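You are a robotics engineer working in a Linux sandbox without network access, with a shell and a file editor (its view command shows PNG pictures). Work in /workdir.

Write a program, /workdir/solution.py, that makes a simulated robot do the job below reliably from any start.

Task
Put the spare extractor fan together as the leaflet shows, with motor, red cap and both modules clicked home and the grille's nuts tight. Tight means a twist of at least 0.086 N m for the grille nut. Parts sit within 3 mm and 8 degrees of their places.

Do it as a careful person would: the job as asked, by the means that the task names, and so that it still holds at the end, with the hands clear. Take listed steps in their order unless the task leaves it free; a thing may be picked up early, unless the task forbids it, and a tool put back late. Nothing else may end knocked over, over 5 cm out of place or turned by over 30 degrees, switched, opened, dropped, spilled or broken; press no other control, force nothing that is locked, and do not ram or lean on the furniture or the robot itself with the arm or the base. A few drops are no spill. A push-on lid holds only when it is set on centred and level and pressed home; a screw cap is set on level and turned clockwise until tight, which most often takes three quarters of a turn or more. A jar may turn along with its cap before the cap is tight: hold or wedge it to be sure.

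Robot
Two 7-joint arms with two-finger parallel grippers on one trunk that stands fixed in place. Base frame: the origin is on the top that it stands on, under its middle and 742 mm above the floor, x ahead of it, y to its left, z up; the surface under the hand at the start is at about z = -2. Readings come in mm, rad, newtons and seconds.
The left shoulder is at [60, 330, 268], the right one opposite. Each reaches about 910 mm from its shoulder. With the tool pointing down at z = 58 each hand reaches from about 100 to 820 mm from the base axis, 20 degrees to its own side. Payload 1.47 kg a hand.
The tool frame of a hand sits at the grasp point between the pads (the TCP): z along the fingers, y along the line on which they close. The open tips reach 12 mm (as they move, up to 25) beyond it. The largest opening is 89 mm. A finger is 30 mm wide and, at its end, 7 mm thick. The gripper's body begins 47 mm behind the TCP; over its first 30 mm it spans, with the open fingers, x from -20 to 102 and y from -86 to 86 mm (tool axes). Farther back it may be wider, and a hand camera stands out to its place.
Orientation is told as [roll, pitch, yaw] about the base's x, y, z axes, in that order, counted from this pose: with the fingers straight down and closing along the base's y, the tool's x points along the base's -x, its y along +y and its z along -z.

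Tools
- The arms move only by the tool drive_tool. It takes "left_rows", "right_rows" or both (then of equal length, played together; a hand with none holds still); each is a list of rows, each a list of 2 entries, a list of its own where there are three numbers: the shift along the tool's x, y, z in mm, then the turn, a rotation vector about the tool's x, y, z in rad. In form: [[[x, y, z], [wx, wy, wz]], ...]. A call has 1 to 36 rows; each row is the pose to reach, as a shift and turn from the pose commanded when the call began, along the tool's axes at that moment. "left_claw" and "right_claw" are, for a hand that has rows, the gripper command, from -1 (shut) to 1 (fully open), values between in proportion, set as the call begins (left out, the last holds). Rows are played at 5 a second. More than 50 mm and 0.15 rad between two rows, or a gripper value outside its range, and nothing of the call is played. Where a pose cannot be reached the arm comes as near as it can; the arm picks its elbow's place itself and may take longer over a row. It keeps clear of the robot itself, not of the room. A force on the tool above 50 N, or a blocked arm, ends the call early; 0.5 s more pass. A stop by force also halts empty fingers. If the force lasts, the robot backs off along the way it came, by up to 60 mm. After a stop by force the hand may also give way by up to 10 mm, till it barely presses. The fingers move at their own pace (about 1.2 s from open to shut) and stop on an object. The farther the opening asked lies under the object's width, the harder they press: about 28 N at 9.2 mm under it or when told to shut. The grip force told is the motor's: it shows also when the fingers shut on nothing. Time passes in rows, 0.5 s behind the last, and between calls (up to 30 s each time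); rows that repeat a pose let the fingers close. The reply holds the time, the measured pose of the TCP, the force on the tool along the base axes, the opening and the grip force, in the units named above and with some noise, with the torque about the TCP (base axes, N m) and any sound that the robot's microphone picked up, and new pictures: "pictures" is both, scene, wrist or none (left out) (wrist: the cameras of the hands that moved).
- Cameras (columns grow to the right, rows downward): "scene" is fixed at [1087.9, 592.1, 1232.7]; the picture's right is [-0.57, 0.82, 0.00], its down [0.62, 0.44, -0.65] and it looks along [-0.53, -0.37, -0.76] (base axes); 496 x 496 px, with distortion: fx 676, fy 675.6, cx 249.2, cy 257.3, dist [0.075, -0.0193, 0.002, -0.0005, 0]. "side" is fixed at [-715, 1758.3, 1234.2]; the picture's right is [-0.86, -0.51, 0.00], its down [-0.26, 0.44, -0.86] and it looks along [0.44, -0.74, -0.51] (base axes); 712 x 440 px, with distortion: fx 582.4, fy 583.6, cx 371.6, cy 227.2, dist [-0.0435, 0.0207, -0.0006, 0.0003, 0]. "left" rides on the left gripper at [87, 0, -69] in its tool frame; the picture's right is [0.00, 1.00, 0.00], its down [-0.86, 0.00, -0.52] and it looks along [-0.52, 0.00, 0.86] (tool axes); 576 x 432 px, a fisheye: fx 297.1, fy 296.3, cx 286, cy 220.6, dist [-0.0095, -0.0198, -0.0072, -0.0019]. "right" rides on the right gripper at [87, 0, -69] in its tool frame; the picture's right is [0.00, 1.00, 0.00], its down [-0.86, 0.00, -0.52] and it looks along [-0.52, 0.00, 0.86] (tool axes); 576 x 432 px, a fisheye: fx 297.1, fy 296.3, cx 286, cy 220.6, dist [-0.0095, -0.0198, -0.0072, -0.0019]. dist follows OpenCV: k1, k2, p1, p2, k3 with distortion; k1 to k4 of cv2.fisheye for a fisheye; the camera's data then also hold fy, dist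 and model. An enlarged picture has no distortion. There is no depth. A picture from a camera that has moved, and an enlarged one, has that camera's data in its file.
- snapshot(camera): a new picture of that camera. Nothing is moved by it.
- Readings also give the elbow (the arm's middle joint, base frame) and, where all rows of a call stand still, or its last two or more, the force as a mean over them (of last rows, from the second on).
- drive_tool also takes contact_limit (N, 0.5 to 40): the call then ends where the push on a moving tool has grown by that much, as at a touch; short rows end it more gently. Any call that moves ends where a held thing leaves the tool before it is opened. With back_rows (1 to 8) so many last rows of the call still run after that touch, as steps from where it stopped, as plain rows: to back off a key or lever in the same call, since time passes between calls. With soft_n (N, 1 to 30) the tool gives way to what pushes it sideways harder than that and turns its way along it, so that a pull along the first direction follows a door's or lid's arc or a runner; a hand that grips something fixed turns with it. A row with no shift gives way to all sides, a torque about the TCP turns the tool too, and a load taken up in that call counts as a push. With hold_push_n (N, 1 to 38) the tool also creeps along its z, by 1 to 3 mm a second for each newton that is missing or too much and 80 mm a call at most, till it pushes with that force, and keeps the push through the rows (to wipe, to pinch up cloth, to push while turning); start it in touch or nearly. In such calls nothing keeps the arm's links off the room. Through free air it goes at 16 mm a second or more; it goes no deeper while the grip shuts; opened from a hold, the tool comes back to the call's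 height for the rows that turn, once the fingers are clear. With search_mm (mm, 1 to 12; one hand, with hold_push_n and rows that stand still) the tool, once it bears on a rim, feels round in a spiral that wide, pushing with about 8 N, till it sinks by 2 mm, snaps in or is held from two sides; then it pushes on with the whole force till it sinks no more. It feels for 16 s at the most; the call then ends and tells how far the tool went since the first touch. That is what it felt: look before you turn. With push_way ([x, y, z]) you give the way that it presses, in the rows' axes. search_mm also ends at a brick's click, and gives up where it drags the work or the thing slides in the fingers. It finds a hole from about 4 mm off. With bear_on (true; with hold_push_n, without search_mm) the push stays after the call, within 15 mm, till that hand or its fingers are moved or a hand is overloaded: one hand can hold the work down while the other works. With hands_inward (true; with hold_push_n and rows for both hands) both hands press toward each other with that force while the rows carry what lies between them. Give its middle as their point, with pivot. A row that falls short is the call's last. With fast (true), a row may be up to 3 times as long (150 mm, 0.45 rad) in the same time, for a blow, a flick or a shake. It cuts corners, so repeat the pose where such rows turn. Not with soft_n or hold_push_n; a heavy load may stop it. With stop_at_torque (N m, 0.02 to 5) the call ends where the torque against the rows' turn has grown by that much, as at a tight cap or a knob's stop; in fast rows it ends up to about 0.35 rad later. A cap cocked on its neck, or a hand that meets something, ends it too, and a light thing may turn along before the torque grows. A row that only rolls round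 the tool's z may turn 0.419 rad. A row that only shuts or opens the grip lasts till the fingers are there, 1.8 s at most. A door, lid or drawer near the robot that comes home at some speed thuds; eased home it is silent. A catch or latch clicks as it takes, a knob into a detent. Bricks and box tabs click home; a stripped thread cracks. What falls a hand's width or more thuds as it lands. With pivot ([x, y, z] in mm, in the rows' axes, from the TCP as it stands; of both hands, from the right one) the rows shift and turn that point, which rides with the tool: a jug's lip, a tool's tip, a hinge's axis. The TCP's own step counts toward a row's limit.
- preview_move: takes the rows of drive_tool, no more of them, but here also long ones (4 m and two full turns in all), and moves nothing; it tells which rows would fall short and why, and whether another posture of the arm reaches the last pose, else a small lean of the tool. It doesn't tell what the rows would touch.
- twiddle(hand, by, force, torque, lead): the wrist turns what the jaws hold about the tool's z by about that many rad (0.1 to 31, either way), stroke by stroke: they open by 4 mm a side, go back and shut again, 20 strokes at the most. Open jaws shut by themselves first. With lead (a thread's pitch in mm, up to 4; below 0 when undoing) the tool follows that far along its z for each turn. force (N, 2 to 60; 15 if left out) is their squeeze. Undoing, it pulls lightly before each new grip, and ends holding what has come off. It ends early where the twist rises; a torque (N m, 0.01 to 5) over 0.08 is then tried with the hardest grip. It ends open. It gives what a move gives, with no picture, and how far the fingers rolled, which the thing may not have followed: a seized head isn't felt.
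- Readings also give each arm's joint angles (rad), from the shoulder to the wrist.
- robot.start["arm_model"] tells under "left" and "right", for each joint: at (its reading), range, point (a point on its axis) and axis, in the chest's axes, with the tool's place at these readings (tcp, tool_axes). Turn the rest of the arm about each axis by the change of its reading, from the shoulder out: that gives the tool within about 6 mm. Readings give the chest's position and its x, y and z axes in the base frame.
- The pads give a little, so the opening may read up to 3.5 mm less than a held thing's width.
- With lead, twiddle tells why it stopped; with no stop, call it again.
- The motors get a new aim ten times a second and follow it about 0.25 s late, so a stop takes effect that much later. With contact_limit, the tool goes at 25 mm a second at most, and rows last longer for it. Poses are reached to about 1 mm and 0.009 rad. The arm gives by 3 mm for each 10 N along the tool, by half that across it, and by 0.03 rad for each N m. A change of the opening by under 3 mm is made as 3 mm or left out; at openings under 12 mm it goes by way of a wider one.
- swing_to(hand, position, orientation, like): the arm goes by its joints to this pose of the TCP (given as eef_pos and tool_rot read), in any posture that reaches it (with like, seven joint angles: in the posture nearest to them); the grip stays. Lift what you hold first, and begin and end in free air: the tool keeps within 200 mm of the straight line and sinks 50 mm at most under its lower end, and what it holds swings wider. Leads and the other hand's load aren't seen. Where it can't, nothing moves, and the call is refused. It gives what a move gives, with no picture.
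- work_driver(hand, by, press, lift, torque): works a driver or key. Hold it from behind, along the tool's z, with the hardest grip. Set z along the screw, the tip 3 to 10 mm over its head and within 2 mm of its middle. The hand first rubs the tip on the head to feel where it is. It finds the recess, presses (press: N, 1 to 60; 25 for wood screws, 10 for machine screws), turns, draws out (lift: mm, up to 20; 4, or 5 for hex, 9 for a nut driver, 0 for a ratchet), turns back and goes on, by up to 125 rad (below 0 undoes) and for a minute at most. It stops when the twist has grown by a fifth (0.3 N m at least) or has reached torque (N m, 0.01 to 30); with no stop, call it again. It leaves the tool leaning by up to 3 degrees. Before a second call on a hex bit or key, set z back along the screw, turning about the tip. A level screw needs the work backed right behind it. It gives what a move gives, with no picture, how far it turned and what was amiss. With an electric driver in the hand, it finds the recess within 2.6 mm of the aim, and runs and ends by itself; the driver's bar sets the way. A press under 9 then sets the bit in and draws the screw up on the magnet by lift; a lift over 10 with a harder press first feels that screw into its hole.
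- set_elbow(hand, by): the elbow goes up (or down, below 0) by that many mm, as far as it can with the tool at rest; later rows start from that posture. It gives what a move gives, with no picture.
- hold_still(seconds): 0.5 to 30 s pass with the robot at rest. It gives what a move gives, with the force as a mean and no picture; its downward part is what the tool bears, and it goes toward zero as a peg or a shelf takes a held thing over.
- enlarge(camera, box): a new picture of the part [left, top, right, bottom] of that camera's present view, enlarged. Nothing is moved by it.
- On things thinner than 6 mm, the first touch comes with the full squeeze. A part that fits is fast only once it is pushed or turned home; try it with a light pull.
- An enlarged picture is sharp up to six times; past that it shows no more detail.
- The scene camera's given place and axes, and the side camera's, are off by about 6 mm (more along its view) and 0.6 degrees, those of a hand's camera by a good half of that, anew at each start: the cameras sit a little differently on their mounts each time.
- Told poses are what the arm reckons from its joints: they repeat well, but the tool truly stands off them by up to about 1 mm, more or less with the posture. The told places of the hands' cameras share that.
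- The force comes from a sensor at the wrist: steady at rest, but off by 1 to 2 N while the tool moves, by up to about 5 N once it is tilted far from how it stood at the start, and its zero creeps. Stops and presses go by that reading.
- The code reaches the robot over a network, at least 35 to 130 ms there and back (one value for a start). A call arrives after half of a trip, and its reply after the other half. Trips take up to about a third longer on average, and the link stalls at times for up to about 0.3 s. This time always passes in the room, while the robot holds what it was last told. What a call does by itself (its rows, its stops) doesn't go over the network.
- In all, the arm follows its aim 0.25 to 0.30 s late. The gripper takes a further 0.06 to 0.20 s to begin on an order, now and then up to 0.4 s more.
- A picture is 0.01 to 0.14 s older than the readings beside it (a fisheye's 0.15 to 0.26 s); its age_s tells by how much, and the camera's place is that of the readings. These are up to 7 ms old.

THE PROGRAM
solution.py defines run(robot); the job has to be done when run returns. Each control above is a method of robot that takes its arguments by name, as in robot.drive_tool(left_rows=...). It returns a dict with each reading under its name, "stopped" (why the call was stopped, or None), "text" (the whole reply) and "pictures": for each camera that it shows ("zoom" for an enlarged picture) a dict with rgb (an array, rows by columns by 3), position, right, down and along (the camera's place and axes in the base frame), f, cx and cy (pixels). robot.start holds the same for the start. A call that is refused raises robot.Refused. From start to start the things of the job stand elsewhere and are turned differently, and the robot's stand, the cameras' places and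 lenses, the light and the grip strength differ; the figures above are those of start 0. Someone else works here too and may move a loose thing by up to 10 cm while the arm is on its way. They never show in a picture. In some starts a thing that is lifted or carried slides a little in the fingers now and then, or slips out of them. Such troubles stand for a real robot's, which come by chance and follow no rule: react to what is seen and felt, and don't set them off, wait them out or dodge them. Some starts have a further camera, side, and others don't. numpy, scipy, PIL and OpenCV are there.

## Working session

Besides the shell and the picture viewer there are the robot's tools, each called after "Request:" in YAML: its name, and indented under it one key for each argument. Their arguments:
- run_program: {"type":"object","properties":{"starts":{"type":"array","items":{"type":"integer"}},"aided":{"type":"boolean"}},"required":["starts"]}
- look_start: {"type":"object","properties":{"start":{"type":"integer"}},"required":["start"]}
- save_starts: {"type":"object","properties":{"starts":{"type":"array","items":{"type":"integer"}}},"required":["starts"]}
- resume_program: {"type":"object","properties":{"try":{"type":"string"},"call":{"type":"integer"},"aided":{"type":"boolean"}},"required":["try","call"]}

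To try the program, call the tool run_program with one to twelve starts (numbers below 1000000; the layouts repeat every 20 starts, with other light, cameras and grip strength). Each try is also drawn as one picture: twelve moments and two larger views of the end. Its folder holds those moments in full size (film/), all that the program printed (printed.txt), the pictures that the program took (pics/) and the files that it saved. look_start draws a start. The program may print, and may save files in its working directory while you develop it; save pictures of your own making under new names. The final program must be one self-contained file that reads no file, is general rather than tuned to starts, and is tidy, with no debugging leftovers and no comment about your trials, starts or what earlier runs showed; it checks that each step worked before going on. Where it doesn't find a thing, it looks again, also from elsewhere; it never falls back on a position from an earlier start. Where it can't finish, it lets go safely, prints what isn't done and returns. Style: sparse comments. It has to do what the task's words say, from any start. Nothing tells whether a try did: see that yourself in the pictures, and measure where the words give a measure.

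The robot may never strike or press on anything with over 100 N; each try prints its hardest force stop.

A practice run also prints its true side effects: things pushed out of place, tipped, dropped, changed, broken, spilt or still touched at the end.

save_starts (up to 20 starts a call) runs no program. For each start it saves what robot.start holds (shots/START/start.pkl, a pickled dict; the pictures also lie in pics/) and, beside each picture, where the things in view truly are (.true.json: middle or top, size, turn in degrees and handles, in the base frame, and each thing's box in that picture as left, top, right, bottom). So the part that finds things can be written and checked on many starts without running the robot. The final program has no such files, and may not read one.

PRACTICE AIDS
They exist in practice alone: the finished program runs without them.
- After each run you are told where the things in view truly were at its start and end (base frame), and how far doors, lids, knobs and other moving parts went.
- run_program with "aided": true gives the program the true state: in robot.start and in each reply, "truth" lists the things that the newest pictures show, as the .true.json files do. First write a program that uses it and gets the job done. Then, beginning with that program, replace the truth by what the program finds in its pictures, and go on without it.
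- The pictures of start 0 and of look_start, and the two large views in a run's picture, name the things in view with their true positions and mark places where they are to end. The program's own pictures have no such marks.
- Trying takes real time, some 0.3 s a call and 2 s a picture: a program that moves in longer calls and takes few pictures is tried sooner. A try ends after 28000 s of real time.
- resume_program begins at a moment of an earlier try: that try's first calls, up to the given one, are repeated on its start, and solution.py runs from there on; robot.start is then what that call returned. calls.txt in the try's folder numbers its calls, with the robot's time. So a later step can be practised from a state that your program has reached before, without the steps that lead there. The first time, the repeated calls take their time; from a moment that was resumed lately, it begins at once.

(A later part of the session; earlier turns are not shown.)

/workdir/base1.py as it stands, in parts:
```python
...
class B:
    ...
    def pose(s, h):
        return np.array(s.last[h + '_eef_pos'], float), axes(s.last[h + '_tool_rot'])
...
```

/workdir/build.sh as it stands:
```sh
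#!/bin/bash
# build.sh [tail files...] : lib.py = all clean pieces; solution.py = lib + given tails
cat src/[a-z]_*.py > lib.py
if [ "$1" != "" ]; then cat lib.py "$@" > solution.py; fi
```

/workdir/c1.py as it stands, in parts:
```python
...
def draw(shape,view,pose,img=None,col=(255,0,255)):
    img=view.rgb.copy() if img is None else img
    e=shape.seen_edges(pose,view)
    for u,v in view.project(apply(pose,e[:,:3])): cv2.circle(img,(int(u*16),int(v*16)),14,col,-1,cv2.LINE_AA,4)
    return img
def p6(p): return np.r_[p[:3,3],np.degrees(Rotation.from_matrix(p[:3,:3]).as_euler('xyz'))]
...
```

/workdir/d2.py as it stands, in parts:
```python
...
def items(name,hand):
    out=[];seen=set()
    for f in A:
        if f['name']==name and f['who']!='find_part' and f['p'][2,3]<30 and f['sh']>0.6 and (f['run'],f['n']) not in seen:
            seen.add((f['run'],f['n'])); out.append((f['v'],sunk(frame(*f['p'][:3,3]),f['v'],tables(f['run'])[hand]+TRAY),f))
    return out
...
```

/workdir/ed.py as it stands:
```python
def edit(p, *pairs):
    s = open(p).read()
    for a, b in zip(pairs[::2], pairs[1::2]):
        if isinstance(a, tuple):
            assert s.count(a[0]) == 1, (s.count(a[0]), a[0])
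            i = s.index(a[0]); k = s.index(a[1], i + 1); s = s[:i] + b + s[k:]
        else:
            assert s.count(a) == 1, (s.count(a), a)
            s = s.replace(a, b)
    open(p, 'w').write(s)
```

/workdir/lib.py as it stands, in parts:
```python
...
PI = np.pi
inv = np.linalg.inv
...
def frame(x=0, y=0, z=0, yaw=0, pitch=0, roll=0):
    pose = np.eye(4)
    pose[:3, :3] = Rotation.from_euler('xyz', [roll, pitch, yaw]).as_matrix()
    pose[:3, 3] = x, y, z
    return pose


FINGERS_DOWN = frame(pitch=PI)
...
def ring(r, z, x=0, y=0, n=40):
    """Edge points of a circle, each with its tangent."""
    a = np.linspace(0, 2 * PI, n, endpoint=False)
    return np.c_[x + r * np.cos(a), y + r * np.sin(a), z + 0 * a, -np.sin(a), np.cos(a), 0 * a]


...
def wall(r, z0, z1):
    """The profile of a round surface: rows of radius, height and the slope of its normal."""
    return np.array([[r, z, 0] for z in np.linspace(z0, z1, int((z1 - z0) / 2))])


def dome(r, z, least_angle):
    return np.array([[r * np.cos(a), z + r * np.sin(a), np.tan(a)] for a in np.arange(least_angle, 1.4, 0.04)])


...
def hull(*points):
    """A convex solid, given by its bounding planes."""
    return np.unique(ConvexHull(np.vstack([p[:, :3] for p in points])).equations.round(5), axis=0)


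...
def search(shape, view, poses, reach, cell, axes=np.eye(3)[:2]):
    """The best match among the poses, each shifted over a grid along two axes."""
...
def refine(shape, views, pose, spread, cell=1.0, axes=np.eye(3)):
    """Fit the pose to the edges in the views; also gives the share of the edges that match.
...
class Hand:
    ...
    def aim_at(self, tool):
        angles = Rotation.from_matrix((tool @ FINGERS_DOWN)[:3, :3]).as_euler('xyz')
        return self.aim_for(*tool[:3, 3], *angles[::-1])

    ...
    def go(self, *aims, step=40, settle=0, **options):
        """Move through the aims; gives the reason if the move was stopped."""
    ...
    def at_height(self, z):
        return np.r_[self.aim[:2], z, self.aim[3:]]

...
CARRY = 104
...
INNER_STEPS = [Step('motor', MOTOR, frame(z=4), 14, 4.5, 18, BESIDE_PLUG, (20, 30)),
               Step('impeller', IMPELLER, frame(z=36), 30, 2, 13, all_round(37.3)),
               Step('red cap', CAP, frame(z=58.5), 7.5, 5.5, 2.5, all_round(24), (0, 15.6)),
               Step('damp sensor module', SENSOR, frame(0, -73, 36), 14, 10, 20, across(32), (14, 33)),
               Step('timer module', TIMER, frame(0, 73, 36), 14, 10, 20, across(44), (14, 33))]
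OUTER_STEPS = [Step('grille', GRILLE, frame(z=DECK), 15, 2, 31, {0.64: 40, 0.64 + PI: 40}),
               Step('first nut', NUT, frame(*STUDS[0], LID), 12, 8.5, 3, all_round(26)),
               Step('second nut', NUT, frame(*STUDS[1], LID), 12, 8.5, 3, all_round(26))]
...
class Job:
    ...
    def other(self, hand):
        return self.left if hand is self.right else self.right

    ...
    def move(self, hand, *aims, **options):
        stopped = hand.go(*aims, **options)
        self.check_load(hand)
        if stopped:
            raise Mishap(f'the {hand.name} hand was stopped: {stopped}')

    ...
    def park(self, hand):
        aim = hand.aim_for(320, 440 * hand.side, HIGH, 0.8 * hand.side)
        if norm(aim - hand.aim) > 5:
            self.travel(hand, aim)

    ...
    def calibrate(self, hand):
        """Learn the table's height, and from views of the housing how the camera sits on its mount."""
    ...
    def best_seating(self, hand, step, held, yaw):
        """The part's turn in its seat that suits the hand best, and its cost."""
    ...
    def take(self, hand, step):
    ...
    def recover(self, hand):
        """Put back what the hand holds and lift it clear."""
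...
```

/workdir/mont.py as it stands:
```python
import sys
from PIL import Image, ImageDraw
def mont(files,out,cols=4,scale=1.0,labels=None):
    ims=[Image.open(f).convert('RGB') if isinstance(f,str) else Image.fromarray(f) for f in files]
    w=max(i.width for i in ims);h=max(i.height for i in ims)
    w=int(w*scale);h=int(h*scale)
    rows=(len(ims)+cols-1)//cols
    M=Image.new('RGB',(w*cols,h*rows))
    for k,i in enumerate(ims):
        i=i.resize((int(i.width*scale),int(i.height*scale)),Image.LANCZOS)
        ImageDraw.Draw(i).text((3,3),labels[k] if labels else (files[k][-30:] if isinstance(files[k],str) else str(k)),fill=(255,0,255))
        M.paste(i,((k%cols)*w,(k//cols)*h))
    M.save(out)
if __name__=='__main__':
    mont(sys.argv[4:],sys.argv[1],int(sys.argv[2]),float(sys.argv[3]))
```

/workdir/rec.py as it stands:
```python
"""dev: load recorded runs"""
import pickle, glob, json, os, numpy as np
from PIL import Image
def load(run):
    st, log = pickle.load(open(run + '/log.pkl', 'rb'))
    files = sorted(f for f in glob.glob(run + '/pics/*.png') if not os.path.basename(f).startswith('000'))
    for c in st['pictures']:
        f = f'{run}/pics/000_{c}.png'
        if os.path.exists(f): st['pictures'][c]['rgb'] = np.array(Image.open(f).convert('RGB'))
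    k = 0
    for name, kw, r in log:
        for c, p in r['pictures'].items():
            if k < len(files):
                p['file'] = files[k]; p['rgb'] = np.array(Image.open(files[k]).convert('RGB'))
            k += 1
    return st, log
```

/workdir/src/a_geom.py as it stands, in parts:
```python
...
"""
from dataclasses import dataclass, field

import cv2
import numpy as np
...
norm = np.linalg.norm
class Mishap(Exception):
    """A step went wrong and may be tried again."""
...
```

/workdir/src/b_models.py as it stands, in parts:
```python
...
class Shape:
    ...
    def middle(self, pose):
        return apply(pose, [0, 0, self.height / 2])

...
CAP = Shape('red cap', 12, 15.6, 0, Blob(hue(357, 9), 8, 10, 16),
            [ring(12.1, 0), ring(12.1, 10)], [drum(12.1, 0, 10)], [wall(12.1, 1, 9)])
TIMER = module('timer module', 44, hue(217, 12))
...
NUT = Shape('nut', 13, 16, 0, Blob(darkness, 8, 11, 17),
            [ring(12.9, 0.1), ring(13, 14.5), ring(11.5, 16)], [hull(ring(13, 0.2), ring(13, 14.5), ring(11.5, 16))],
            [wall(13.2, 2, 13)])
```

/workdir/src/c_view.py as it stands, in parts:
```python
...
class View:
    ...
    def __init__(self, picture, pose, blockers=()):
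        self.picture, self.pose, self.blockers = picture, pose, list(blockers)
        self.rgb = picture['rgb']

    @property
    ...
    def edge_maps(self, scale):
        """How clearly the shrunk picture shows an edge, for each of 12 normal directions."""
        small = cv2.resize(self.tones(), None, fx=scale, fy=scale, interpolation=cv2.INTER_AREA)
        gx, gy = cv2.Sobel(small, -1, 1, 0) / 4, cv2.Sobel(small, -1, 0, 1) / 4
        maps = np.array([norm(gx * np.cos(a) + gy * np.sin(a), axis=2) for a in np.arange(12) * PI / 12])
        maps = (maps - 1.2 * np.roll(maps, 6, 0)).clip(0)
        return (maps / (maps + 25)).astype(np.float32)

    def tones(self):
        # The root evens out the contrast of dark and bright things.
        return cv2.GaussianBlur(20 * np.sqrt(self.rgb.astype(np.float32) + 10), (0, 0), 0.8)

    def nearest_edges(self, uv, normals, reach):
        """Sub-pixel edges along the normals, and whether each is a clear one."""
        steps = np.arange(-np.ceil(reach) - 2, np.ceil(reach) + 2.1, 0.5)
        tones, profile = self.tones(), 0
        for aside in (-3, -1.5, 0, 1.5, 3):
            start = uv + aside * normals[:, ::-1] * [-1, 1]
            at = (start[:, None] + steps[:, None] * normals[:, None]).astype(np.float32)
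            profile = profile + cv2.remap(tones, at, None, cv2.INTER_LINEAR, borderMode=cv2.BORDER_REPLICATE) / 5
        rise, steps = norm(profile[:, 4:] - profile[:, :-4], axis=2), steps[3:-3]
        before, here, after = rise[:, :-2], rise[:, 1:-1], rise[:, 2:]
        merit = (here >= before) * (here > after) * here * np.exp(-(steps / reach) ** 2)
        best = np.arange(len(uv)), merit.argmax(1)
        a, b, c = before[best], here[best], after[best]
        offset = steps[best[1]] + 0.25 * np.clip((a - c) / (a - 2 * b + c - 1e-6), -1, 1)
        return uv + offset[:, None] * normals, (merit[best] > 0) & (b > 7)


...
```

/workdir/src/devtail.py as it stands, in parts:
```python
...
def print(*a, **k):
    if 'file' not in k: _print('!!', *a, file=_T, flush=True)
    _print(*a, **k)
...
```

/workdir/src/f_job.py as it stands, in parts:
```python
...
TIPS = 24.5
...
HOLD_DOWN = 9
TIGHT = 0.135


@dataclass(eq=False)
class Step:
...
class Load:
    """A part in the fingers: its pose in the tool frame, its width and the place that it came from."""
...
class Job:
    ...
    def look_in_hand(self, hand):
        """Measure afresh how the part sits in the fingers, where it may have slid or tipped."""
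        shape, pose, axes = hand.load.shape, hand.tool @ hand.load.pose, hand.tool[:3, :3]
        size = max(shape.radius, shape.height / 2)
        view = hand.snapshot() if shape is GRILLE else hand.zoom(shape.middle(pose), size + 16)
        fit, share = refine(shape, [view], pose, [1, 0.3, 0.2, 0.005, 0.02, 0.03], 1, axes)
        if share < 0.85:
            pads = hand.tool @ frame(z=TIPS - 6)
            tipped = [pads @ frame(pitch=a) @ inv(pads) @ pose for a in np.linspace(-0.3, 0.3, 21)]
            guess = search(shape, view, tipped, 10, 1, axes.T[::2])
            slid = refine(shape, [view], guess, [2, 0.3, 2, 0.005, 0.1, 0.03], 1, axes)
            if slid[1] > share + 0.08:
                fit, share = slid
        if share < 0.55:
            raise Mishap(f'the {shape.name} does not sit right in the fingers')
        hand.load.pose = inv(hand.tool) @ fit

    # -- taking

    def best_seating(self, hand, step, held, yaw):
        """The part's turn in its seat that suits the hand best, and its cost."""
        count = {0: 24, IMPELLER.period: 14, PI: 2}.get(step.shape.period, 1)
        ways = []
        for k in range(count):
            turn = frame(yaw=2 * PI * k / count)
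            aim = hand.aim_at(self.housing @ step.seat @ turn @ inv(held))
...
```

```bash
cd /workdir && cat > /tmp/e.py <<'EOF'
from ed import edit
edit('src/b_models.py', ("            [ring(12.1, 0), ring(12.1, 10)]", "TIMER ="),
'''            [ring(12, 0.6), ring(12.1, 8.1), ring(12, 11.1)],
            [hull(ring(12, 0.6), ring(12, 11.1), ring(7, 15.2), ring(2, 16.5))],
            [wall(12, 1, 10), dome(14.8, 2.35, 0.75)])
''', '[ring(12.9, 0.1), ring(13, 14.5)', '[ring(13, 0.2), ring(13, 14.5)', 'wall(13.2, 2, 13)', 'wall(13.3, 2, 13)')
EOF
PYTHONPATH=. python3 /tmp/e.py; ./build.sh; cat > d3.py <<'EOF'
import pickle,re,sys,lib
from c1 import *
SH={s.name:s for s in vars(lib).values() if isinstance(s,Shape)}
A=pickle.load(open('/tmp/A.pkl','rb'))
last={}
for f in A:
    if f['who']=='look_in_hand': last[f['run'],f['n']]=f
for name in ('red cap','nut','motor','impeller','damp sensor module','timer module','grille'):
  print(name); prev=None
  for (run,n),f in last.items():
    if f['name']!=name: continue
    S=SH[name]; ax=f['tool'][:3,:3]; p=f['p']
    if run=='019_start22' and name=='red cap': p=f['tool']@FINGERS_DOWN@frame(0.4,0.2,-29.3,PI,np.radians(-16))
    q,sh=refine(S,[f['v']],p,[3,.3,3,.005,.005,.03],1,ax); q2,sh2=refine(S,[f['v']],p,[3,.3,3,.005,.1,.03],1,ax)
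    a,b,c=[p6(FINGERS_DOWN@inv(f['tool'])@k) for k in (f['p'],q,q2)]
    print(f"{'' if f['p'][2,3]>50 else chr(10)+run[-2:]}| {a[0]:.1f} {a[2]:.1f} > {b[0]:.1f} {b[2]:.1f} {sh:.2f} > {c[0]:.1f} {c[2]:.1f} {c[4]-a[4]+c[3]-a[3]:.1f} {sh2:.2f}",end='')
  print()
EOF
python3 d3.py; for r in 21 23 25 26 27 31 33; do grep "height_over_seat red cap" runs/019_start$r/trace.txt | uniq | awk '{printf "%s,%s,%s y%s | ",$7,$8,$9,$12} END{print ""}'; done
```

```text
red cap

21| 0.2 -27.4 > -0.8 -27.3 0.96 > -0.6 -27.4 0.2 0.96| -0.1 -27.4 > -1.0 -27.3 0.89 > -0.9 -27.4 0.2 0.89
22| -6.5 -22.7 > -1.0 -30.3 0.42 > 0.1 -31.5 -10.4 0.60| -1.6 -29.3 > 3.0 -34.4 0.38 > -0.8 -31.4 -19.6 0.57
23| 0.7 -26.8 > -0.6 -26.5 0.94 > -0.4 -26.5 0.5 0.99| 0.5 -26.8 > -0.6 -26.6 0.96 > -0.4 -26.7 0.4 0.99
25| -0.7 -28.7 > -1.4 -29.2 0.96 > -1.4 -29.1 0.1 0.96| -0.2 -28.6 > -0.9 -29.0 0.92 > -0.9 -28.9 0.8 0.93
26| 0.5 -26.7 > -0.2 -27.0 0.96 > -0.1 -27.0 0.1 0.97| 0.3 -26.7 > -0.3 -27.0 0.91 > -0.1 -27.1 0.2 0.96
27| 0.4 -26.8 > -0.7 -26.7 1.00 > -0.6 -26.7 -0.2 1.00| 0.1 -26.8 > -1.1 -26.5 0.99 > -1.1 -26.5 -0.2 1.00
31| -0.2 -28.6 > -1.6 -28.3 0.96 > -1.4 -28.4 0.5 0.97| -0.4 -28.6 > -1.9 -28.1 0.93 > -1.6 -28.3 0.9 0.92
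33| 0.6 -26.9 > -0.2 -27.0 1.00 > -0.1 -27.1 0.1 1.00| 0.7 -26.9 > 0.1 -27.2 0.94 > 0.3 -27.3 0.2 0.95
nut

21| 0.1 -28.4 > 0.1 -28.5 0.97 > 0.2 -28.5 -0.3 0.97| 0.7 -28.5 > 1.2 -28.9 0.95 > 1.4 -29.0 -0.6 0.97
21| -2.5 -31.2 > -2.5 -31.1 1.00 > -2.6 -31.1 0.0 1.00| -2.3 -31.2 > -1.6 -31.9 0.91 > -1.4 -32.0 -0.1 0.91
23| -3.1 -31.5 > -2.7 -31.8 0.91 > -2.6 -32.0 -0.2 0.92| -1.5 -33.2 > -1.5 -33.2 0.95 > -1.5 -33.2 -0.1 0.95
23| -0.4 -28.9 > -0.3 -28.9 0.96 > -0.3 -28.9 -0.0 0.96| 1.7 -28.7 > 1.0 -28.0 0.99 > 1.1 -28.0 -0.1 0.99
25| 0.2 -28.7 > -0.2 -28.3 0.91 > -0.3 -28.2 0.1 0.90| -0.2 -28.8 > 0.2 -29.2 0.93 > 0.4 -29.3 -0.2 0.94
25| -0.9 -32.5 > -1.9 -31.5 0.86 > -2.1 -31.3 0.1 0.84| -2.1 -31.3 > -1.8 -31.6 0.94 > -1.8 -31.6 -0.1 0.94
26| -1.3 -30.0 > -1.5 -29.7 0.95 > -1.6 -29.7 0.1 0.95| -1.2 -30.0 > -0.7 -30.5 0.88 > -0.5 -30.6 -0.3 0.88
26| 0.2 -27.8 > 0.3 -27.8 0.91 > 0.3 -27.9 -0.1 0.91| 0.7 -27.8 > 0.7 -27.8 0.93 > 0.9 -27.9 -0.3 0.93
27| 0.2 -27.8 > 0.3 -27.9 0.98 > 0.4 -28.0 -0.3 0.97| 0.5 -27.8 > 0.7 -27.9 0.96 > 0.8 -28.0 -0.3 0.96
27| -0.3 -29.1 > -0.3 -29.2 0.99 > -0.2 -29.2 -0.0 0.99| -0.1 -29.2 > 0.3 -29.6 0.94 > 0.5 -29.7 0.1 0.94
31| 0.0 -27.4 > 0.1 -27.5 1.00 > 0.2 -27.5 -0.2 1.00| 0.2 -27.4 > 0.4 -27.6 0.95 > 0.4 -27.6 -0.3 0.95
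31| -2.0 -31.2 > -2.2 -31.0 0.95 > -2.4 -30.8 0.1 0.95| -1.9 -31.2 > -1.7 -31.4 0.96 > -1.6 -31.5 -0.0 0.96
33| 0.1 -27.4 > 0.2 -27.5 0.98 > 0.3 -27.5 -0.2 0.98| -0.2 -27.4 > 0.1 -27.8 0.99 > 0.3 -27.9 -0.4 0.99
33| 0.7 -26.8 > 0.8 -26.8 0.99 > 0.8 -26.8 -0.2 0.99| 0.7 -26.8 > 1.0 -27.1 0.95 > 1.1 -27.2 -0.4 0.95
motor

21| -0.3 -42.2 > -0.4 -42.1 0.95 > -0.4 -42.1 0.1 0.95| -0.2 -42.2 > -0.2 -42.3 0.96 > -0.2 -42.3 0.0 0.96
22| -5.6 -44.0 > -5.8 -43.9 0.96 > -5.9 -43.8 -0.2 0.96| -5.5 -43.9 > -5.8 -43.6 0.99 > -5.9 -43.6 -0.2 0.99
23| -0.0 -42.0 > -0.2 -41.9 0.99 > -0.2 -41.9 0.1 0.99| -0.2 -42.0 > -0.2 -42.0 0.94 > -0.2 -42.0 0.0 0.94
25| 0.6 -42.7 > 0.3 -42.4 0.92 > 0.3 -42.4 -0.0 0.92| 0.7 -42.7 > 0.8 -42.7 0.98 > 0.8 -42.7 -0.1 0.98
26| -0.3 -42.6 > -0.1 -42.7 0.95 > -0.2 -42.7 -0.2 0.95| -0.1 -42.6 > 0.1 -42.7 0.98 > 0.1 -42.7 0.0 0.98
27| -0.4 -42.7 > -0.5 -42.5 1.00 > -0.5 -42.5 0.0 1.00| -0.2 -42.6 > -0.3 -42.5 0.96 > -0.3 -42.5 -0.0 0.96
31| 1.7 -43.4 > 1.7 -43.3 0.97 > 1.7 -43.3 0.1 0.97| 1.5 -43.4 > 1.6 -43.4 0.95 > 1.6 -43.4 0.0 0.95
33| 0.0 -42.5 > 0.1 -42.7 0.99 > 0.1 -42.7 0.1 0.99| 0.3 -42.5 > 0.3 -42.5 0.96 > 0.3 -42.5 -0.0 0.96
impeller

21| -0.3 -37.2 > -0.3 -37.2 0.95 > -0.3 -37.2 -0.0 0.95| -0.4 -37.2 > -0.5 -37.1 0.88 > -0.5 -37.1 -0.0 0.88
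22| -1.0 -36.8 > -1.1 -36.7 0.95 > -1.1 -36.7 -0.0 0.95| -0.5 -36.7 > -0.7 -36.4 0.96 > -0.7 -36.4 0.0 0.95
23| -0.9 -37.9 > -1.1 -37.7 0.96 > -1.1 -37.7 0.0 0.96| -0.9 -37.8 > -1.0 -37.7 0.89 > -1.0 -37.7 0.0 0.89
25| 0.1 -37.8 > 0.0 -37.8 0.91 > 0.0 -37.8 -0.0 0.91| 0.0 -37.8 > -0.0 -37.7 0.87 > -0.1 -37.7 -0.0 0.87
26| 0.5 -37.7 > 0.5 -37.7 0.96 > 0.4 -37.7 0.0 0.96| 0.2 -37.8 > 0.3 -38.0 0.85 > 0.3 -38.0 -0.0 0.86
27| 0.2 -37.3 > 0.1 -37.1 0.93 > 0.1 -37.1 0.0 0.93| 0.2 -37.3 > 0.2 -37.3 0.83 > 0.2 -37.3 0.1 0.83
31| 0.0 -37.6 > -0.1 -37.3 0.95 > -0.1 -37.3 0.1 0.95| -0.1 -37.4 > -0.3 -37.2 0.89 > -0.3 -37.2 0.1 0.89
33| -0.2 -37.4 > -0.2 -37.3 0.89 > -0.3 -37.3 0.0 0.90| -0.3 -37.2 > -0.3 -37.2 0.86 > -0.4 -37.1 0.1 0.86
damp sensor module

21| 0.9 -44.2 > 0.9 -44.2 0.95 > 0.9 -44.2 -0.1 0.95| 0.3 -44.2 > 0.1 -44.0 0.82 > -0.8 -43.5 0.5 0.96
23| -0.4 -44.9 > -0.5 -44.8 0.87 > -0.5 -44.8 -0.0 0.87| 0.1 -48.0 > -2.3 -45.1 0.74 > -2.7 -44.9 0.1 0.73
25| 0.4 -44.1 > 0.6 -44.3 1.00 > 0.6 -44.3 -0.1 1.00| 0.4 -44.1 > 0.4 -44.1 1.00 > 0.4 -44.1 -0.0 1.00
26| 0.3 -44.2 > 0.7 -44.7 0.91 > 0.7 -44.9 -0.2 0.91| 0.5 -44.2 > 0.7 -44.4 0.97 > 0.7 -44.5 -0.1 0.97
27| -0.2 -44.6 > -0.5 -44.3 0.99 > -0.5 -44.3 -0.0 0.99| -0.2 -44.5 > -0.7 -43.7 0.96 > -1.1 -43.5 0.0 0.96
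31| -0.2 -44.5 > -0.3 -44.3 0.96 > -0.3 -44.3 -0.0 0.96| -0.2 -44.4 > -1.0 -43.6 0.96 > -1.3 -41.3 -1.6 0.80
33| 0.2 -44.4 > 0.0 -44.2 0.88 > 0.0 -44.2 0.0 0.88| 0.8 -44.5 > 1.2 -45.0 0.98 > 1.2 -45.0 -0.0 0.98
timer module

21| 0.9 -44.8 > 0.6 -44.2 1.00 > 0.6 -44.1 0.4 1.00| 1.2 -48.1 > 1.2 -48.0 0.93 > 1.2 -48.1 0.0 0.93
23| 0.1 -44.7 > -0.2 -44.4 1.00 > -0.2 -44.4 0.1 1.00| 0.3 -44.5 > -0.3 -43.7 1.00 > -0.2 -43.7 0.3 1.00
25| -3.7 -45.8 > -3.5 -45.9 0.96 > -3.5 -45.9 0.0 0.96| -3.9 -45.7 > -4.8 -45.0 0.78 > -5.8 -44.3 -0.6 0.90
26| 0.1 -44.5 > 0.1 -44.4 0.89 > 0.1 -44.3 0.1 0.89| 0.0 -44.5 > 0.1 -44.6 0.89 > 0.1 -44.6 -0.1 0.89
27| 0.3 -44.0 > 0.1 -43.7 1.00 > 0.1 -43.6 0.2 1.00| 0.1 -44.0 > 0.0 -43.9 0.97 > 0.1 -43.9 0.0 0.97
31| -6.0 -46.2 > -5.6 -46.5 0.96 > -5.5 -46.0 0.8 0.95| -6.1 -46.2 > -5.7 -46.6 0.96 > -5.5 -46.8 0.2 0.95
33| -3.2 -45.7 > -3.2 -45.7 0.83 > -3.3 -45.7 -0.0 0.85| -4.7 -47.9 > -4.7 -47.9 0.76 > -4.7 -48.0 -0.0 0.76
grille

21| 0.0 -55.6 > 0.0 -55.7 0.93 > 0.0 -55.7 0.0 0.93| 0.1 -55.6 > 0.1 -55.6 0.86 > 0.1 -55.6 0.0 0.86
23| -0.5 -55.7 > -0.6 -55.7 0.87 > -0.6 -55.7 0.0 0.87| -0.3 -62.1 > -0.3 -62.1 0.93 > -0.3 -62.1 0.0 0.93
25| -0.3 -56.0 > -0.2 -56.0 0.96 > -0.2 -56.0 0.0 0.96| -0.7 -56.0 > -0.7 -56.1 0.97 > -0.7 -56.1 -0.0 0.97
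26| 0.3 -56.2 > 0.3 -56.3 0.90 > 0.3 -56.3 0.0 0.90| 0.2 -56.3 > 0.2 -56.3 0.94 > 0.2 -56.3 0.0 0.94
27| 0.3 -55.5 > 0.3 -55.6 0.97 > 0.3 -55.6 0.0 0.97| 0.2 -55.5 > 0.2 -55.5 0.94 > 0.2 -55.5 0.0 0.94
31| -0.0 -55.1 > -0.0 -55.1 0.92 > -0.0 -55.1 0.0 0.92| 0.0 -55.3 > 0.0 -55.3 0.95 > 0.0 -55.3 0.0 0.95
33| -0.3 -55.8 > -0.3 -55.8 0.94 > -0.3 -55.9 0.0 0.94
33| 0.2 -55.2 > 0.2 -55.3 0.93 > 0.2 -55.3 0.0 0.94| -0.2 -55.4 > -0.2 -55.5 0.94 > -0.2 -55.5 -0.0 0.94
0.2,-0.2,6.9 y0.2 | -0.4,0.8,1.6 y-0.2 | 
0.0,-0.9,5.9 y45.0 | 0.6,-0.1,1.4 y45.0 | 
-0.0,0.4,7.5 y-15.1 | -0.2,0.8,6.8 y-15.1 | 2.3,-0.5,1.7 y-15.4 | 
0.1,-0.2,7.0 y0.1 | -0.7,0.4,3.2 y0.1 | 
0.7,-0.3,1.1 y-0.1 | 
0.3,-0.6,7.6 y-29.9 | 0.4,-0.7,7.7 y-29.9 | -2.0,-0.0,1.7 y-29.8 | 
0.9,0.2,6.7 y0.2 | 0.9,0.3,6.1 y0.2 | -2.5,0.2,1.3 y-0.2 | 
```

```bash
cd /workdir && cat > d4.py <<'EOF'
import pickle,re,sys,lib
from c1 import *
SH={s.name:s for s in vars(lib).values() if isinstance(s,Shape)}
A=pickle.load(open('/tmp/A.pkl','rb'))
first={}
for f in A:
    if f['who']=='look_in_hand': first.setdefault((f['run'],f['n']),f)
L=[]
for (run,n),f in first.items():
    if (run[-2:],f['name'][:3]) not in (('22','red'),('23','dam'),('33','tim')): continue
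    S=SH[f['name']]; ax=f['tool'][:3,:3]; res=[]
    m=frame(*S.middle(f['p0']))@frame(); m[:3,:3]=ax
    for a in np.linspace(-.4,.4,17):
        g=search(S,f['v'],[m@frame(pitch=a)@inv(m)@f['p0']],10,1,ax.T[::2])
        for _ in range(2): g,sh=refine(S,[f['v']],g,[4,.3,4,.005,.1,.03],1,ax)
        res.append((sh,g))
    res.sort(key=lambda r:-r[0])
    print(run,n,f['name'],'prior',p6(FINGERS_DOWN@inv(f['tool'])@f['p0']))
    for sh,g in res[:3]: print('   ',p6(FINGERS_DOWN@inv(f['tool'])@g),round(sh,2))
    L.append(draw(S,f['v'],res[0][1]))
mont(L,'v/m.png',3,0.75)
EOF
python3 d4.py; grep "height_over_seat damp" runs/019_start23/trace.txt | uniq;  grep "height_over_seat timer" runs/019_start33/trace.txt runs/019_start21/trace.txt| uniq
```

```text
019_start22 96 red cap prior [ -1.66   0.   -29.39  -0.09 -16.16 179.94]
    [ -2.77   0.35 -28.91  -0.02 -15.88 179.92] 0.93
    [ -2.77   0.35 -28.91  -0.01 -15.89 179.92] 0.93
    [ -2.79   0.35 -28.89  -0.02 -15.9  179.92] 0.93
019_start22 98 red cap prior [ -6.47   0.19 -22.69  -0.04 -14.45 179.92]
    [ -3.45   0.31 -29.07  -0.05 -16.03 179.93] 0.92
    [ -3.45   0.31 -29.07  -0.05 -16.03 179.93] 0.92
    [ -3.42   0.31 -29.1   -0.05 -16.01 179.93] 0.91
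019_start23 132 damp sensor module prior [ -0.25  -0.   -44.99   0.11  -0.     0.  ]
    [ -0.49   0.12 -44.79   0.03   0.2    0.08] 0.87
    [ -0.49   0.12 -44.8    0.03   0.2    0.09] 0.87
    [ -0.49   0.12 -44.8    0.03   0.2    0.09] 0.87
019_start23 134 damp sensor module prior [ -0.36   0.11 -44.95   0.05   0.21   0.03]
    [ -2.8    0.53 -44.76  -0.19  -1.1    0.41] 0.73
    [ -2.8    0.53 -44.76  -0.17  -1.1    0.41] 0.73
    [ -2.77   0.43 -44.8   -0.15  -1.1    0.04] 0.73
019_start33 171 timer module prior [ -3.81   0.   -45.45 -11.52  -0.14 -90.13]
    [ -3.52   0.15 -45.19 -10.72  -0.24 -90.1 ] 0.95
    [ -3.4    0.11 -45.43 -10.87  -0.24 -90.05] 0.88
    [ -3.32   0.08 -45.58 -10.96  -0.23 -90.02] 0.85
019_start33 173 timer module prior [ -3.49   0.08 -45.47 -11.08  -0.2  -89.99]
    [ -4.63   0.07 -48.06 -10.15  -0.17 -90.32] 0.78
    [ -4.65   0.07 -48.01 -10.09  -0.18 -90.32] 0.76
    [ -4.65   0.08 -48.01 -10.09  -0.18 -90.32] 0.76
  # height_over_seat damp sensor module 10.8 rel 0.1 0.4 10.8 0.1 -0.2 -0.2
  # height_over_seat damp sensor module 9.9 rel 0.3 0.2 9.9 0.1 -0.3 -0.2
runs/019_start33/trace.txt:  # height_over_seat timer module 10.4 rel -0.1 0.2 10.4 -0.1 0.2 0.1
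runs/019_start33/trace.txt:  # height_over_seat timer module 9.1 rel 0.0 0.1 9.1 -0.1 0.0 0.1
runs/019_start21/trace.txt:  # height_over_seat timer module 14.6 rel 1.0 -0.2 14.6 -0.1 -0.3 -0.3
runs/019_start21/trace.txt:  # height_over_seat timer module 14.5 rel 1.1 -0.2 14.5 0.1 -0.5 -0.1
runs/019_start21/trace.txt:  # height_over_seat timer module 7.0 rel -1.9 2.7 7.0 -1.1 1.1 -0.2
```

View /workdir/v/m.png

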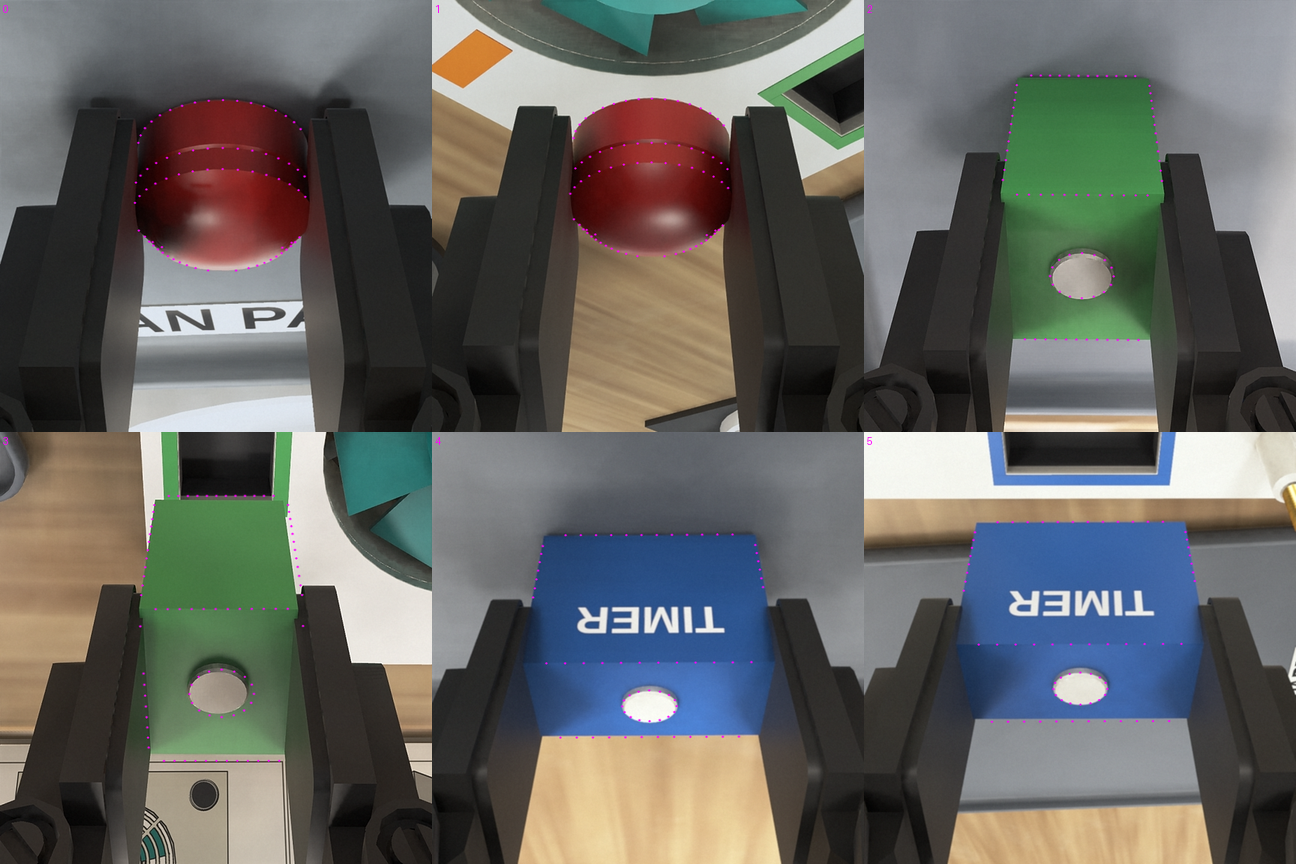

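```bash
cd /workdir && cat > /tmp/e.py <<'EOF'
from ed import edit
edit('src/f_job.py', ("        fit, share = refine(shape, [view], pose, [1, 0.3, 0.2", "    # -- taking"),
'''        pads, best = hand.tool @ frame(z=TIPS - 6), 0
        for doubt, down, aside, tip in SLIDES:
            if best > 0.88 - doubt:
                break
            guess = frame(z=-down) @ pads @ frame(aside, pitch=tip) @ inv(pads) @ pose
            fit, share = refine(shape, [view], guess, [1, 0.3, 1 if down else 0.2, 0.005, 0.02, 0.03], 1, axes)
            if share - doubt > max(best, 0.45):
                best, hand.load.pose = share - doubt, inv(hand.tool) @ fit
        if not best:
            raise Mishap(f'the {shape.name} does not sit right in the fingers')

''', '''TIGHT = 0.135
''', '''TIGHT = 0.135
SLIDES = sorted((abs(down) / 80 + abs(aside) / 40 + abs(tip) / 2, down, aside, tip)
                for down in np.arange(-3, 14, 1.5) for aside in range(-6, 7, 2) for tip in np.arange(-3, 4) / 10)
''')
edit('src/c_view.py', '''        self.rgb = picture['rgb']
''', '''        self.rgb = picture['rgb']
''', '    def tones(self):', '    @cached_property\n    def tones(self):', 'cv2.resize(self.tones(),', 'cv2.resize(self.tones,',
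'        tones, profile = self.tones(), 0\n', '        profile = 0\n', 'cv2.remap(tones, at', 'cv2.remap(self.tones, at')
edit('src/a_geom.py', 'from dataclasses import dataclass, field\n', 'from dataclasses import dataclass, field\nfrom functools import cached_property\n')
EOF
PYTHONPATH=. python3 /tmp/e.py; ./build.sh; cat > d5.py <<'EOF'
import pickle,re,sys,lib
from c1 import *
SH={s.name:s for s in vars(lib).values() if isinstance(s,Shape)}
A=pickle.load(open('/tmp/A.pkl','rb'))
first={}
for f in A:
    if f['who']=='look_in_hand': first.setdefault((f['run'],f['n']),f)
class H:
    def zoom(s,*a): return s.v
    snapshot=zoom
rng=np.random.default_rng(0); bad=0;tot=0
for (run,n),f in first.items():
    if run[-2:]=='22' and n==98: continue
    h=H(); h.v=f['v']; h.tool=f['tool']; S=SH[f['name']]
    def look(p):
        h.load=Load(S,inv(h.tool)@p,0,p)
        try: Job.look_in_hand(None,h)
        except Mishap: return p*np.nan
        return h.tool@h.load.pose
    p=look(f['p0']); d=p[:3,3]-f['p0'][:3,3]
    if norm(d)>1.2: print(run,n,f['name'],'moved',d)
    for k in range(3):
        pads=h.tool@frame(z=18); e=[(rng.uniform(1,9),0,0),(rng.uniform(0,5),rng.uniform(-3,3),0),(rng.uniform(0,4),0,rng.uniform(-.2,.2))][k]
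        t=time.time(); q=look(frame(z=e[0])@pads@frame(e[1],pitch=e[2])@inv(pads)@p); err=norm(q[:3,3]-p[:3,3]); tot+=1
        if not err<1.8: bad+=1; print('   ',run[-2:],n,f['name'][:6],np.round(e,2),'err',round(err,1),round(time.time()-t,1))
print(bad,tot)
EOF
python3 d5.py; ls shots | head -3; python3 -c "
import json,glob
f=sorted(glob.glob('shots/*/pics/*scene*.true.json')+glob.glob('shots/*/*scene*.true.json'))[0]; d=json.load(open(f)); d=d if isinstance(d,list) else list(d.values())[0]
print([t for t in d if 'cap' in t['name']])"
```

```text
    21 131 damp s [5.31 0.   0.  ] err 2.4 0.2
    21 131 damp s [0.14 1.32 0.  ] err 1.9 0.0
019_start21 172 timer module moved [-0.17  0.11 -3.37]
    21 246 nut [1.98 2.46 0.  ] err 2.9 0.0
    22 35 motor [1.61 1.78 0.  ] err 2.1 0.0
    22 96 red ca [2.66 1.88 0.  ] err 3.4 0.0
    22 96 red ca [1.76 0.   0.04] err 2.4 0.0
    23 97 red ca [3.3  0.   0.07] err 1.8 0.0
019_start23 134 damp sensor module moved [-0.41  0.02 -3.15]
    23 172 timer  [5.16 0.   0.  ] err 2.5 0.0
    23 172 timer  [ 1.03  0.   -0.14] err 2.0 0.1
019_start23 227 grille moved [-0.03 -0.25 -6.37]
019_start23 253 nut moved [ 1.2  -0.03 -0.73]
019_start23 370 nut moved [ 1.88 -0.65  0.58]
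    23 370 nut [1.4  1.38 0.  ] err 1.8 0.0
    25 95 red ca [3.66 0.   0.1 ] err 1.9 0.1
    25 97 red ca [1.8  0.   0.15] err 2.7 0.1
    25 172 timer  [2.23 0.   0.  ] err 3.2 0.0
    25 172 timer  [ 3.78 -0.39  0.  ] err 2.3 0.1
    25 172 timer  [ 1.59  0.   -0.  ] err 2.3 0.0
019_start25 223 grille moved [ 0.91 -0.85 -0.18]
    25 252 nut [2.83 0.88 0.  ] err 3.7 0.0
    26 94 red ca [1.81 0.   0.12] err 2.3 0.1
    26 96 red ca [4.47 2.16 0.  ] err 2.3 0.0
    26 166 timer  [1.55 0.   0.13] err 2.2 0.1
    27 93 red ca [2.04 0.   0.  ] err 2.5 0.0
    27 127 damp s [1.48 0.   0.04] err 2.3 0.0
    27 163 timer  [1.13 0.   0.  ] err 2.2 0.0
    27 163 timer  [1.37 0.   0.13] err 2.3 0.1
    27 244 nut [1.53 0.86 0.  ] err 2.1 0.0
    27 244 nut [1.3  0.   0.05] err 1.9 0.0
    31 66 impell [1.65 0.   0.  ] err 2.0 0.0
    31 94 red ca [2.3  1.68 0.  ] err 2.8 0.0
    31 129 damp s [1.66 0.   0.11] err 2.1 0.1
    31 166 timer  [4.31 2.68 0.  ] err 3.3 0.1
    31 241 nut [3.44 2.94 0.  ] err 3.0 0.0
    33 35 motor [1.52 2.49 0.  ] err 2.0 0.0
    33 131 damp s [1.89 0.   0.  ] err 1.9 0.0
019_start33 173 timer module moved [ 0.08  0.26 -3.94]
32 354
0
1
10Traceback (most recent call last):
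  File "<string>", line 4, in <module>
    print([t for t in d if 'cap' in t['name']])
                      ^
TypeError: 'float' object is not iterable
```

```bash
cd /workdir && cat > /tmp/e.py <<'EOF'
from ed import edit
edit('src/f_job.py', '''        pads, best = hand.tool @ frame(z=TIPS - 6), 0
''', '''        pads, best = hand.tool @ frame(z=TIPS - 6), 0
        lifted = norm(pose[:3, 3] - hand.load.origin[:3, 3]) > 10
        spread = [0.25, 0.3, 1] if lifted else [1, 0.3, 0.2]
''', "[1, 0.3, 1 if down else 0.2, 0.005, 0.02, 0.03]", "spread + [0.005, 0.02, 0.03]")
EOF
PYTHONPATH=. python3 /tmp/e.py; ./build.sh; sed -i 's/h.load=Load(S,inv(h.tool)@p,0,p)/h.load=Load(S,inv(h.tool)@p,0,frame())/' d5.py; python3 d5.py;  python3 -c "
import json,glob
f=sorted(glob.glob('shots/*/pics/*scene*.true.json')+glob.glob('shots/*/*scene*.true.json'))[0]; d=json.load(open(f)); print(str(d)[:1200])"
```

```text
    21 96 red ca [1.   2.65 0.  ] err 3.3 0.0
019_start21 172 timer module moved [-0.18  0.03 -3.38]
    21 246 nut [1.98 2.46 0.  ] err 3.3 0.0
    23 33 motor [2.42 2.39 0.  ] err 2.6 0.1
    23 97 red ca [0.97 2.67 0.  ] err 3.4 0.0
019_start23 134 damp sensor module moved [-0.15  0.07 -1.58]
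019_start23 227 grille moved [ 0.   -0.24 -6.32]
    23 251 nut [4.38 2.65 0.  ] err 2.1 0.0
019_start23 370 nut moved [-0.22 -0.19  1.8 ]
    25 33 motor [ 4.48 -1.98  0.  ] err 1.9 0.0
    25 95 red ca [ 2.15 -2.18  0.  ] err 2.4 0.0
019_start25 223 grille moved [ 0.87 -0.85 -0.28]
    26 96 red ca [4.47 2.16 0.  ] err 3.0 0.0
    26 357 nut [ 0.68 -2.32  0.  ] err 2.7 0.0
    27 33 motor [ 0.94 -2.46  0.  ] err 2.5 0.0
    27 33 motor [ 0.44  0.   -0.08] err 2.1 0.0
    27 163 timer  [1.37 0.   0.13] err 2.2 0.1
    27 246 nut [ 2.4  -1.82  0.  ] err 1.9 0.0
    27 352 nut [0.68 1.77 0.  ] err 2.0 0.0
    31 94 red ca [2.3  1.68 0.  ] err 1.9 0.0
    31 166 timer  [4.31 2.68 0.  ] err 2.6 0.0
    31 166 timer  [ 2.89  0.   -0.06] err 2.6 0.2
    31 241 nut [3.44 2.94 0.  ] err 3.6 0.0
    31 243 nut [ 4.06 -2.49  0.  ] err 2.8 0.1
    31 414 nut [ 2.91 -1.79  0.  ] err 2.1 0.0
    31 416 nut [ 3.94 -2.58  0.  ] err 2.9 0.1
    33 33 motor [ 2.03 -2.44  0.  ] err 2.6 0.0
    33 131 damp s [ 2.22 -2.15  0.  ] err 2.4 0.0
    33 171 timer  [1.79 0.   0.19] err 2.1 0.6
019_start33 173 timer module moved [ 0.04  0.11 -3.49]
    33 273 nut [ 2.66 -2.15  0.  ] err 2.5 0.0
    33 381 nut [ 2.87 -2.34  0.  ] err 2.7 0.0
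26 354
{'time_s': 0.0, 'things': [{'name': 'spare fan housing', 'centre': [346.0, 60.0, 43.0], 'size': [190.0, 150.0, 90.0], 'yaw': -87.0, 'tilt': 0, 'foot_top_z': [-2.0, 88.0], 'box': [188, 256, 297, 351]}, {'name': 'fan impeller', 'centre': [419.0, 393.0, 13.0], 'size': [87.0, 90.0, 22.0], 'yaw': -83.0, 'tilt': 0, 'foot_top_z': [2.0, 24.0], 'box': [335, 388, 379, 428]}, {'name': 'fan grille', 'centre': [332.0, -208.0, 24.0], 'size': [190.0, 150.0, 44.0], 'yaw': -81.0, 'tilt': 0, 'foot_top_z': [2.0, 46.0], 'box': [103, 212, 205, 288]}, {'name': 'fan motor', 'centre': [313.0, 262.0, 33.0], 'size': [40.0, 44.0, 62.0], 'yaw': -83.0, 'tilt': 0, 'foot_top_z': [2.0, 64.0], 'box': [318, 324, 338, 349]}, {'name': 'impeller cap', 'centre': [306.0, 332.0, 9.0], 'size': [24.0, 24.0, 16.0], 'yaw': -83.0, 'tilt': 0, 'foot_top_z': [2.0, 17.0], 'box': [352, 347, 364, 359]}, {'name': 'timer module', 'centre': [297.0, 401.0, 19.0], 'size': [24.0, 44.0, 34.0], 'yaw': -83.0, 'tilt': 0, 'foot_top_z': [2.0, 36.0], 'box': [379, 350, 400, 378]}, {'name': 'damp sensor module', 'centre': [434.0, 278.0, 19.0], 'size': [24.0, 32.0, 34.0], 'yaw': -83.0, 'tilt': 0, 'foot_top_z': [2.0, 36.0], 'box': [295, 368, 314, 3
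```

```bash
cd /workdir && cat > src/x4.py <<'EOF'


def _run(robot):
    job = Job(robot)
    rng = np.random.default_rng(int(abs(robot.start['left_eef_pos'][0]) * 10))
    for step in INNER_STEPS[::-1] + OUTER_STEPS[::-1]:
        hand = job.left if step in INNER_STEPS else job.right
        try:
            job.park(job.other(hand))
            if hand.table is None:
                job.calibrate(hand)
            job.take(hand, step)
            turn = job.best_seating(hand, step, hand.load.pose, hand.aim[3])[1]
            end = hand.aim_at(frame(z=CARRY - step.seat[2, 3]) @ job.housing @ step.seat @ turn @ inv(hand.load.pose))
            up = hand.at_height(end[2]); f = rng.uniform(0.05, 1)
            job.move(hand, up, up + f * (end - up), step=25)
            at = (hand.tool @ hand.load.pose)[:3, 3]; hand.load = None
            hand.go(hand.aim + 50 * np.r_[(end - up)[:3], 0, 0, 0] / norm((end - up)[:3]), step=26, opening=hand.opening + 8, settle=6)
            r = robot.snapshot(camera=hand.name)
            T = [t for t in r['truth'] if t['name'].endswith(step.name.split()[-1]) and ('module' not in step.name or step.name == t['name'])]
            t = min(T, key=lambda t: norm(np.subtract(t['centre'], at))) if T else None
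            print('D', step.name[:6], round(f, 1), t and (np.subtract(t['centre'][:2], at[:2]).round().astype(int).tolist(), 'z', round(t['foot_top_z'][0] - hand.table), 'tilt', t['tilt']))
        except (Mishap, GiveUp) as e:
            print(e); job.recover(hand)
EOF
./build.sh src/devtail.py src/x4.py; cat build.sh
```

```text
#!/bin/bash
# build.sh [tail files...] : lib.py = all clean pieces; solution.py = lib + given tails
cat src/[a-z]_*.py > lib.py
if [ "$1" != "" ]; then cat lib.py "$@" > solution.py; fi
```

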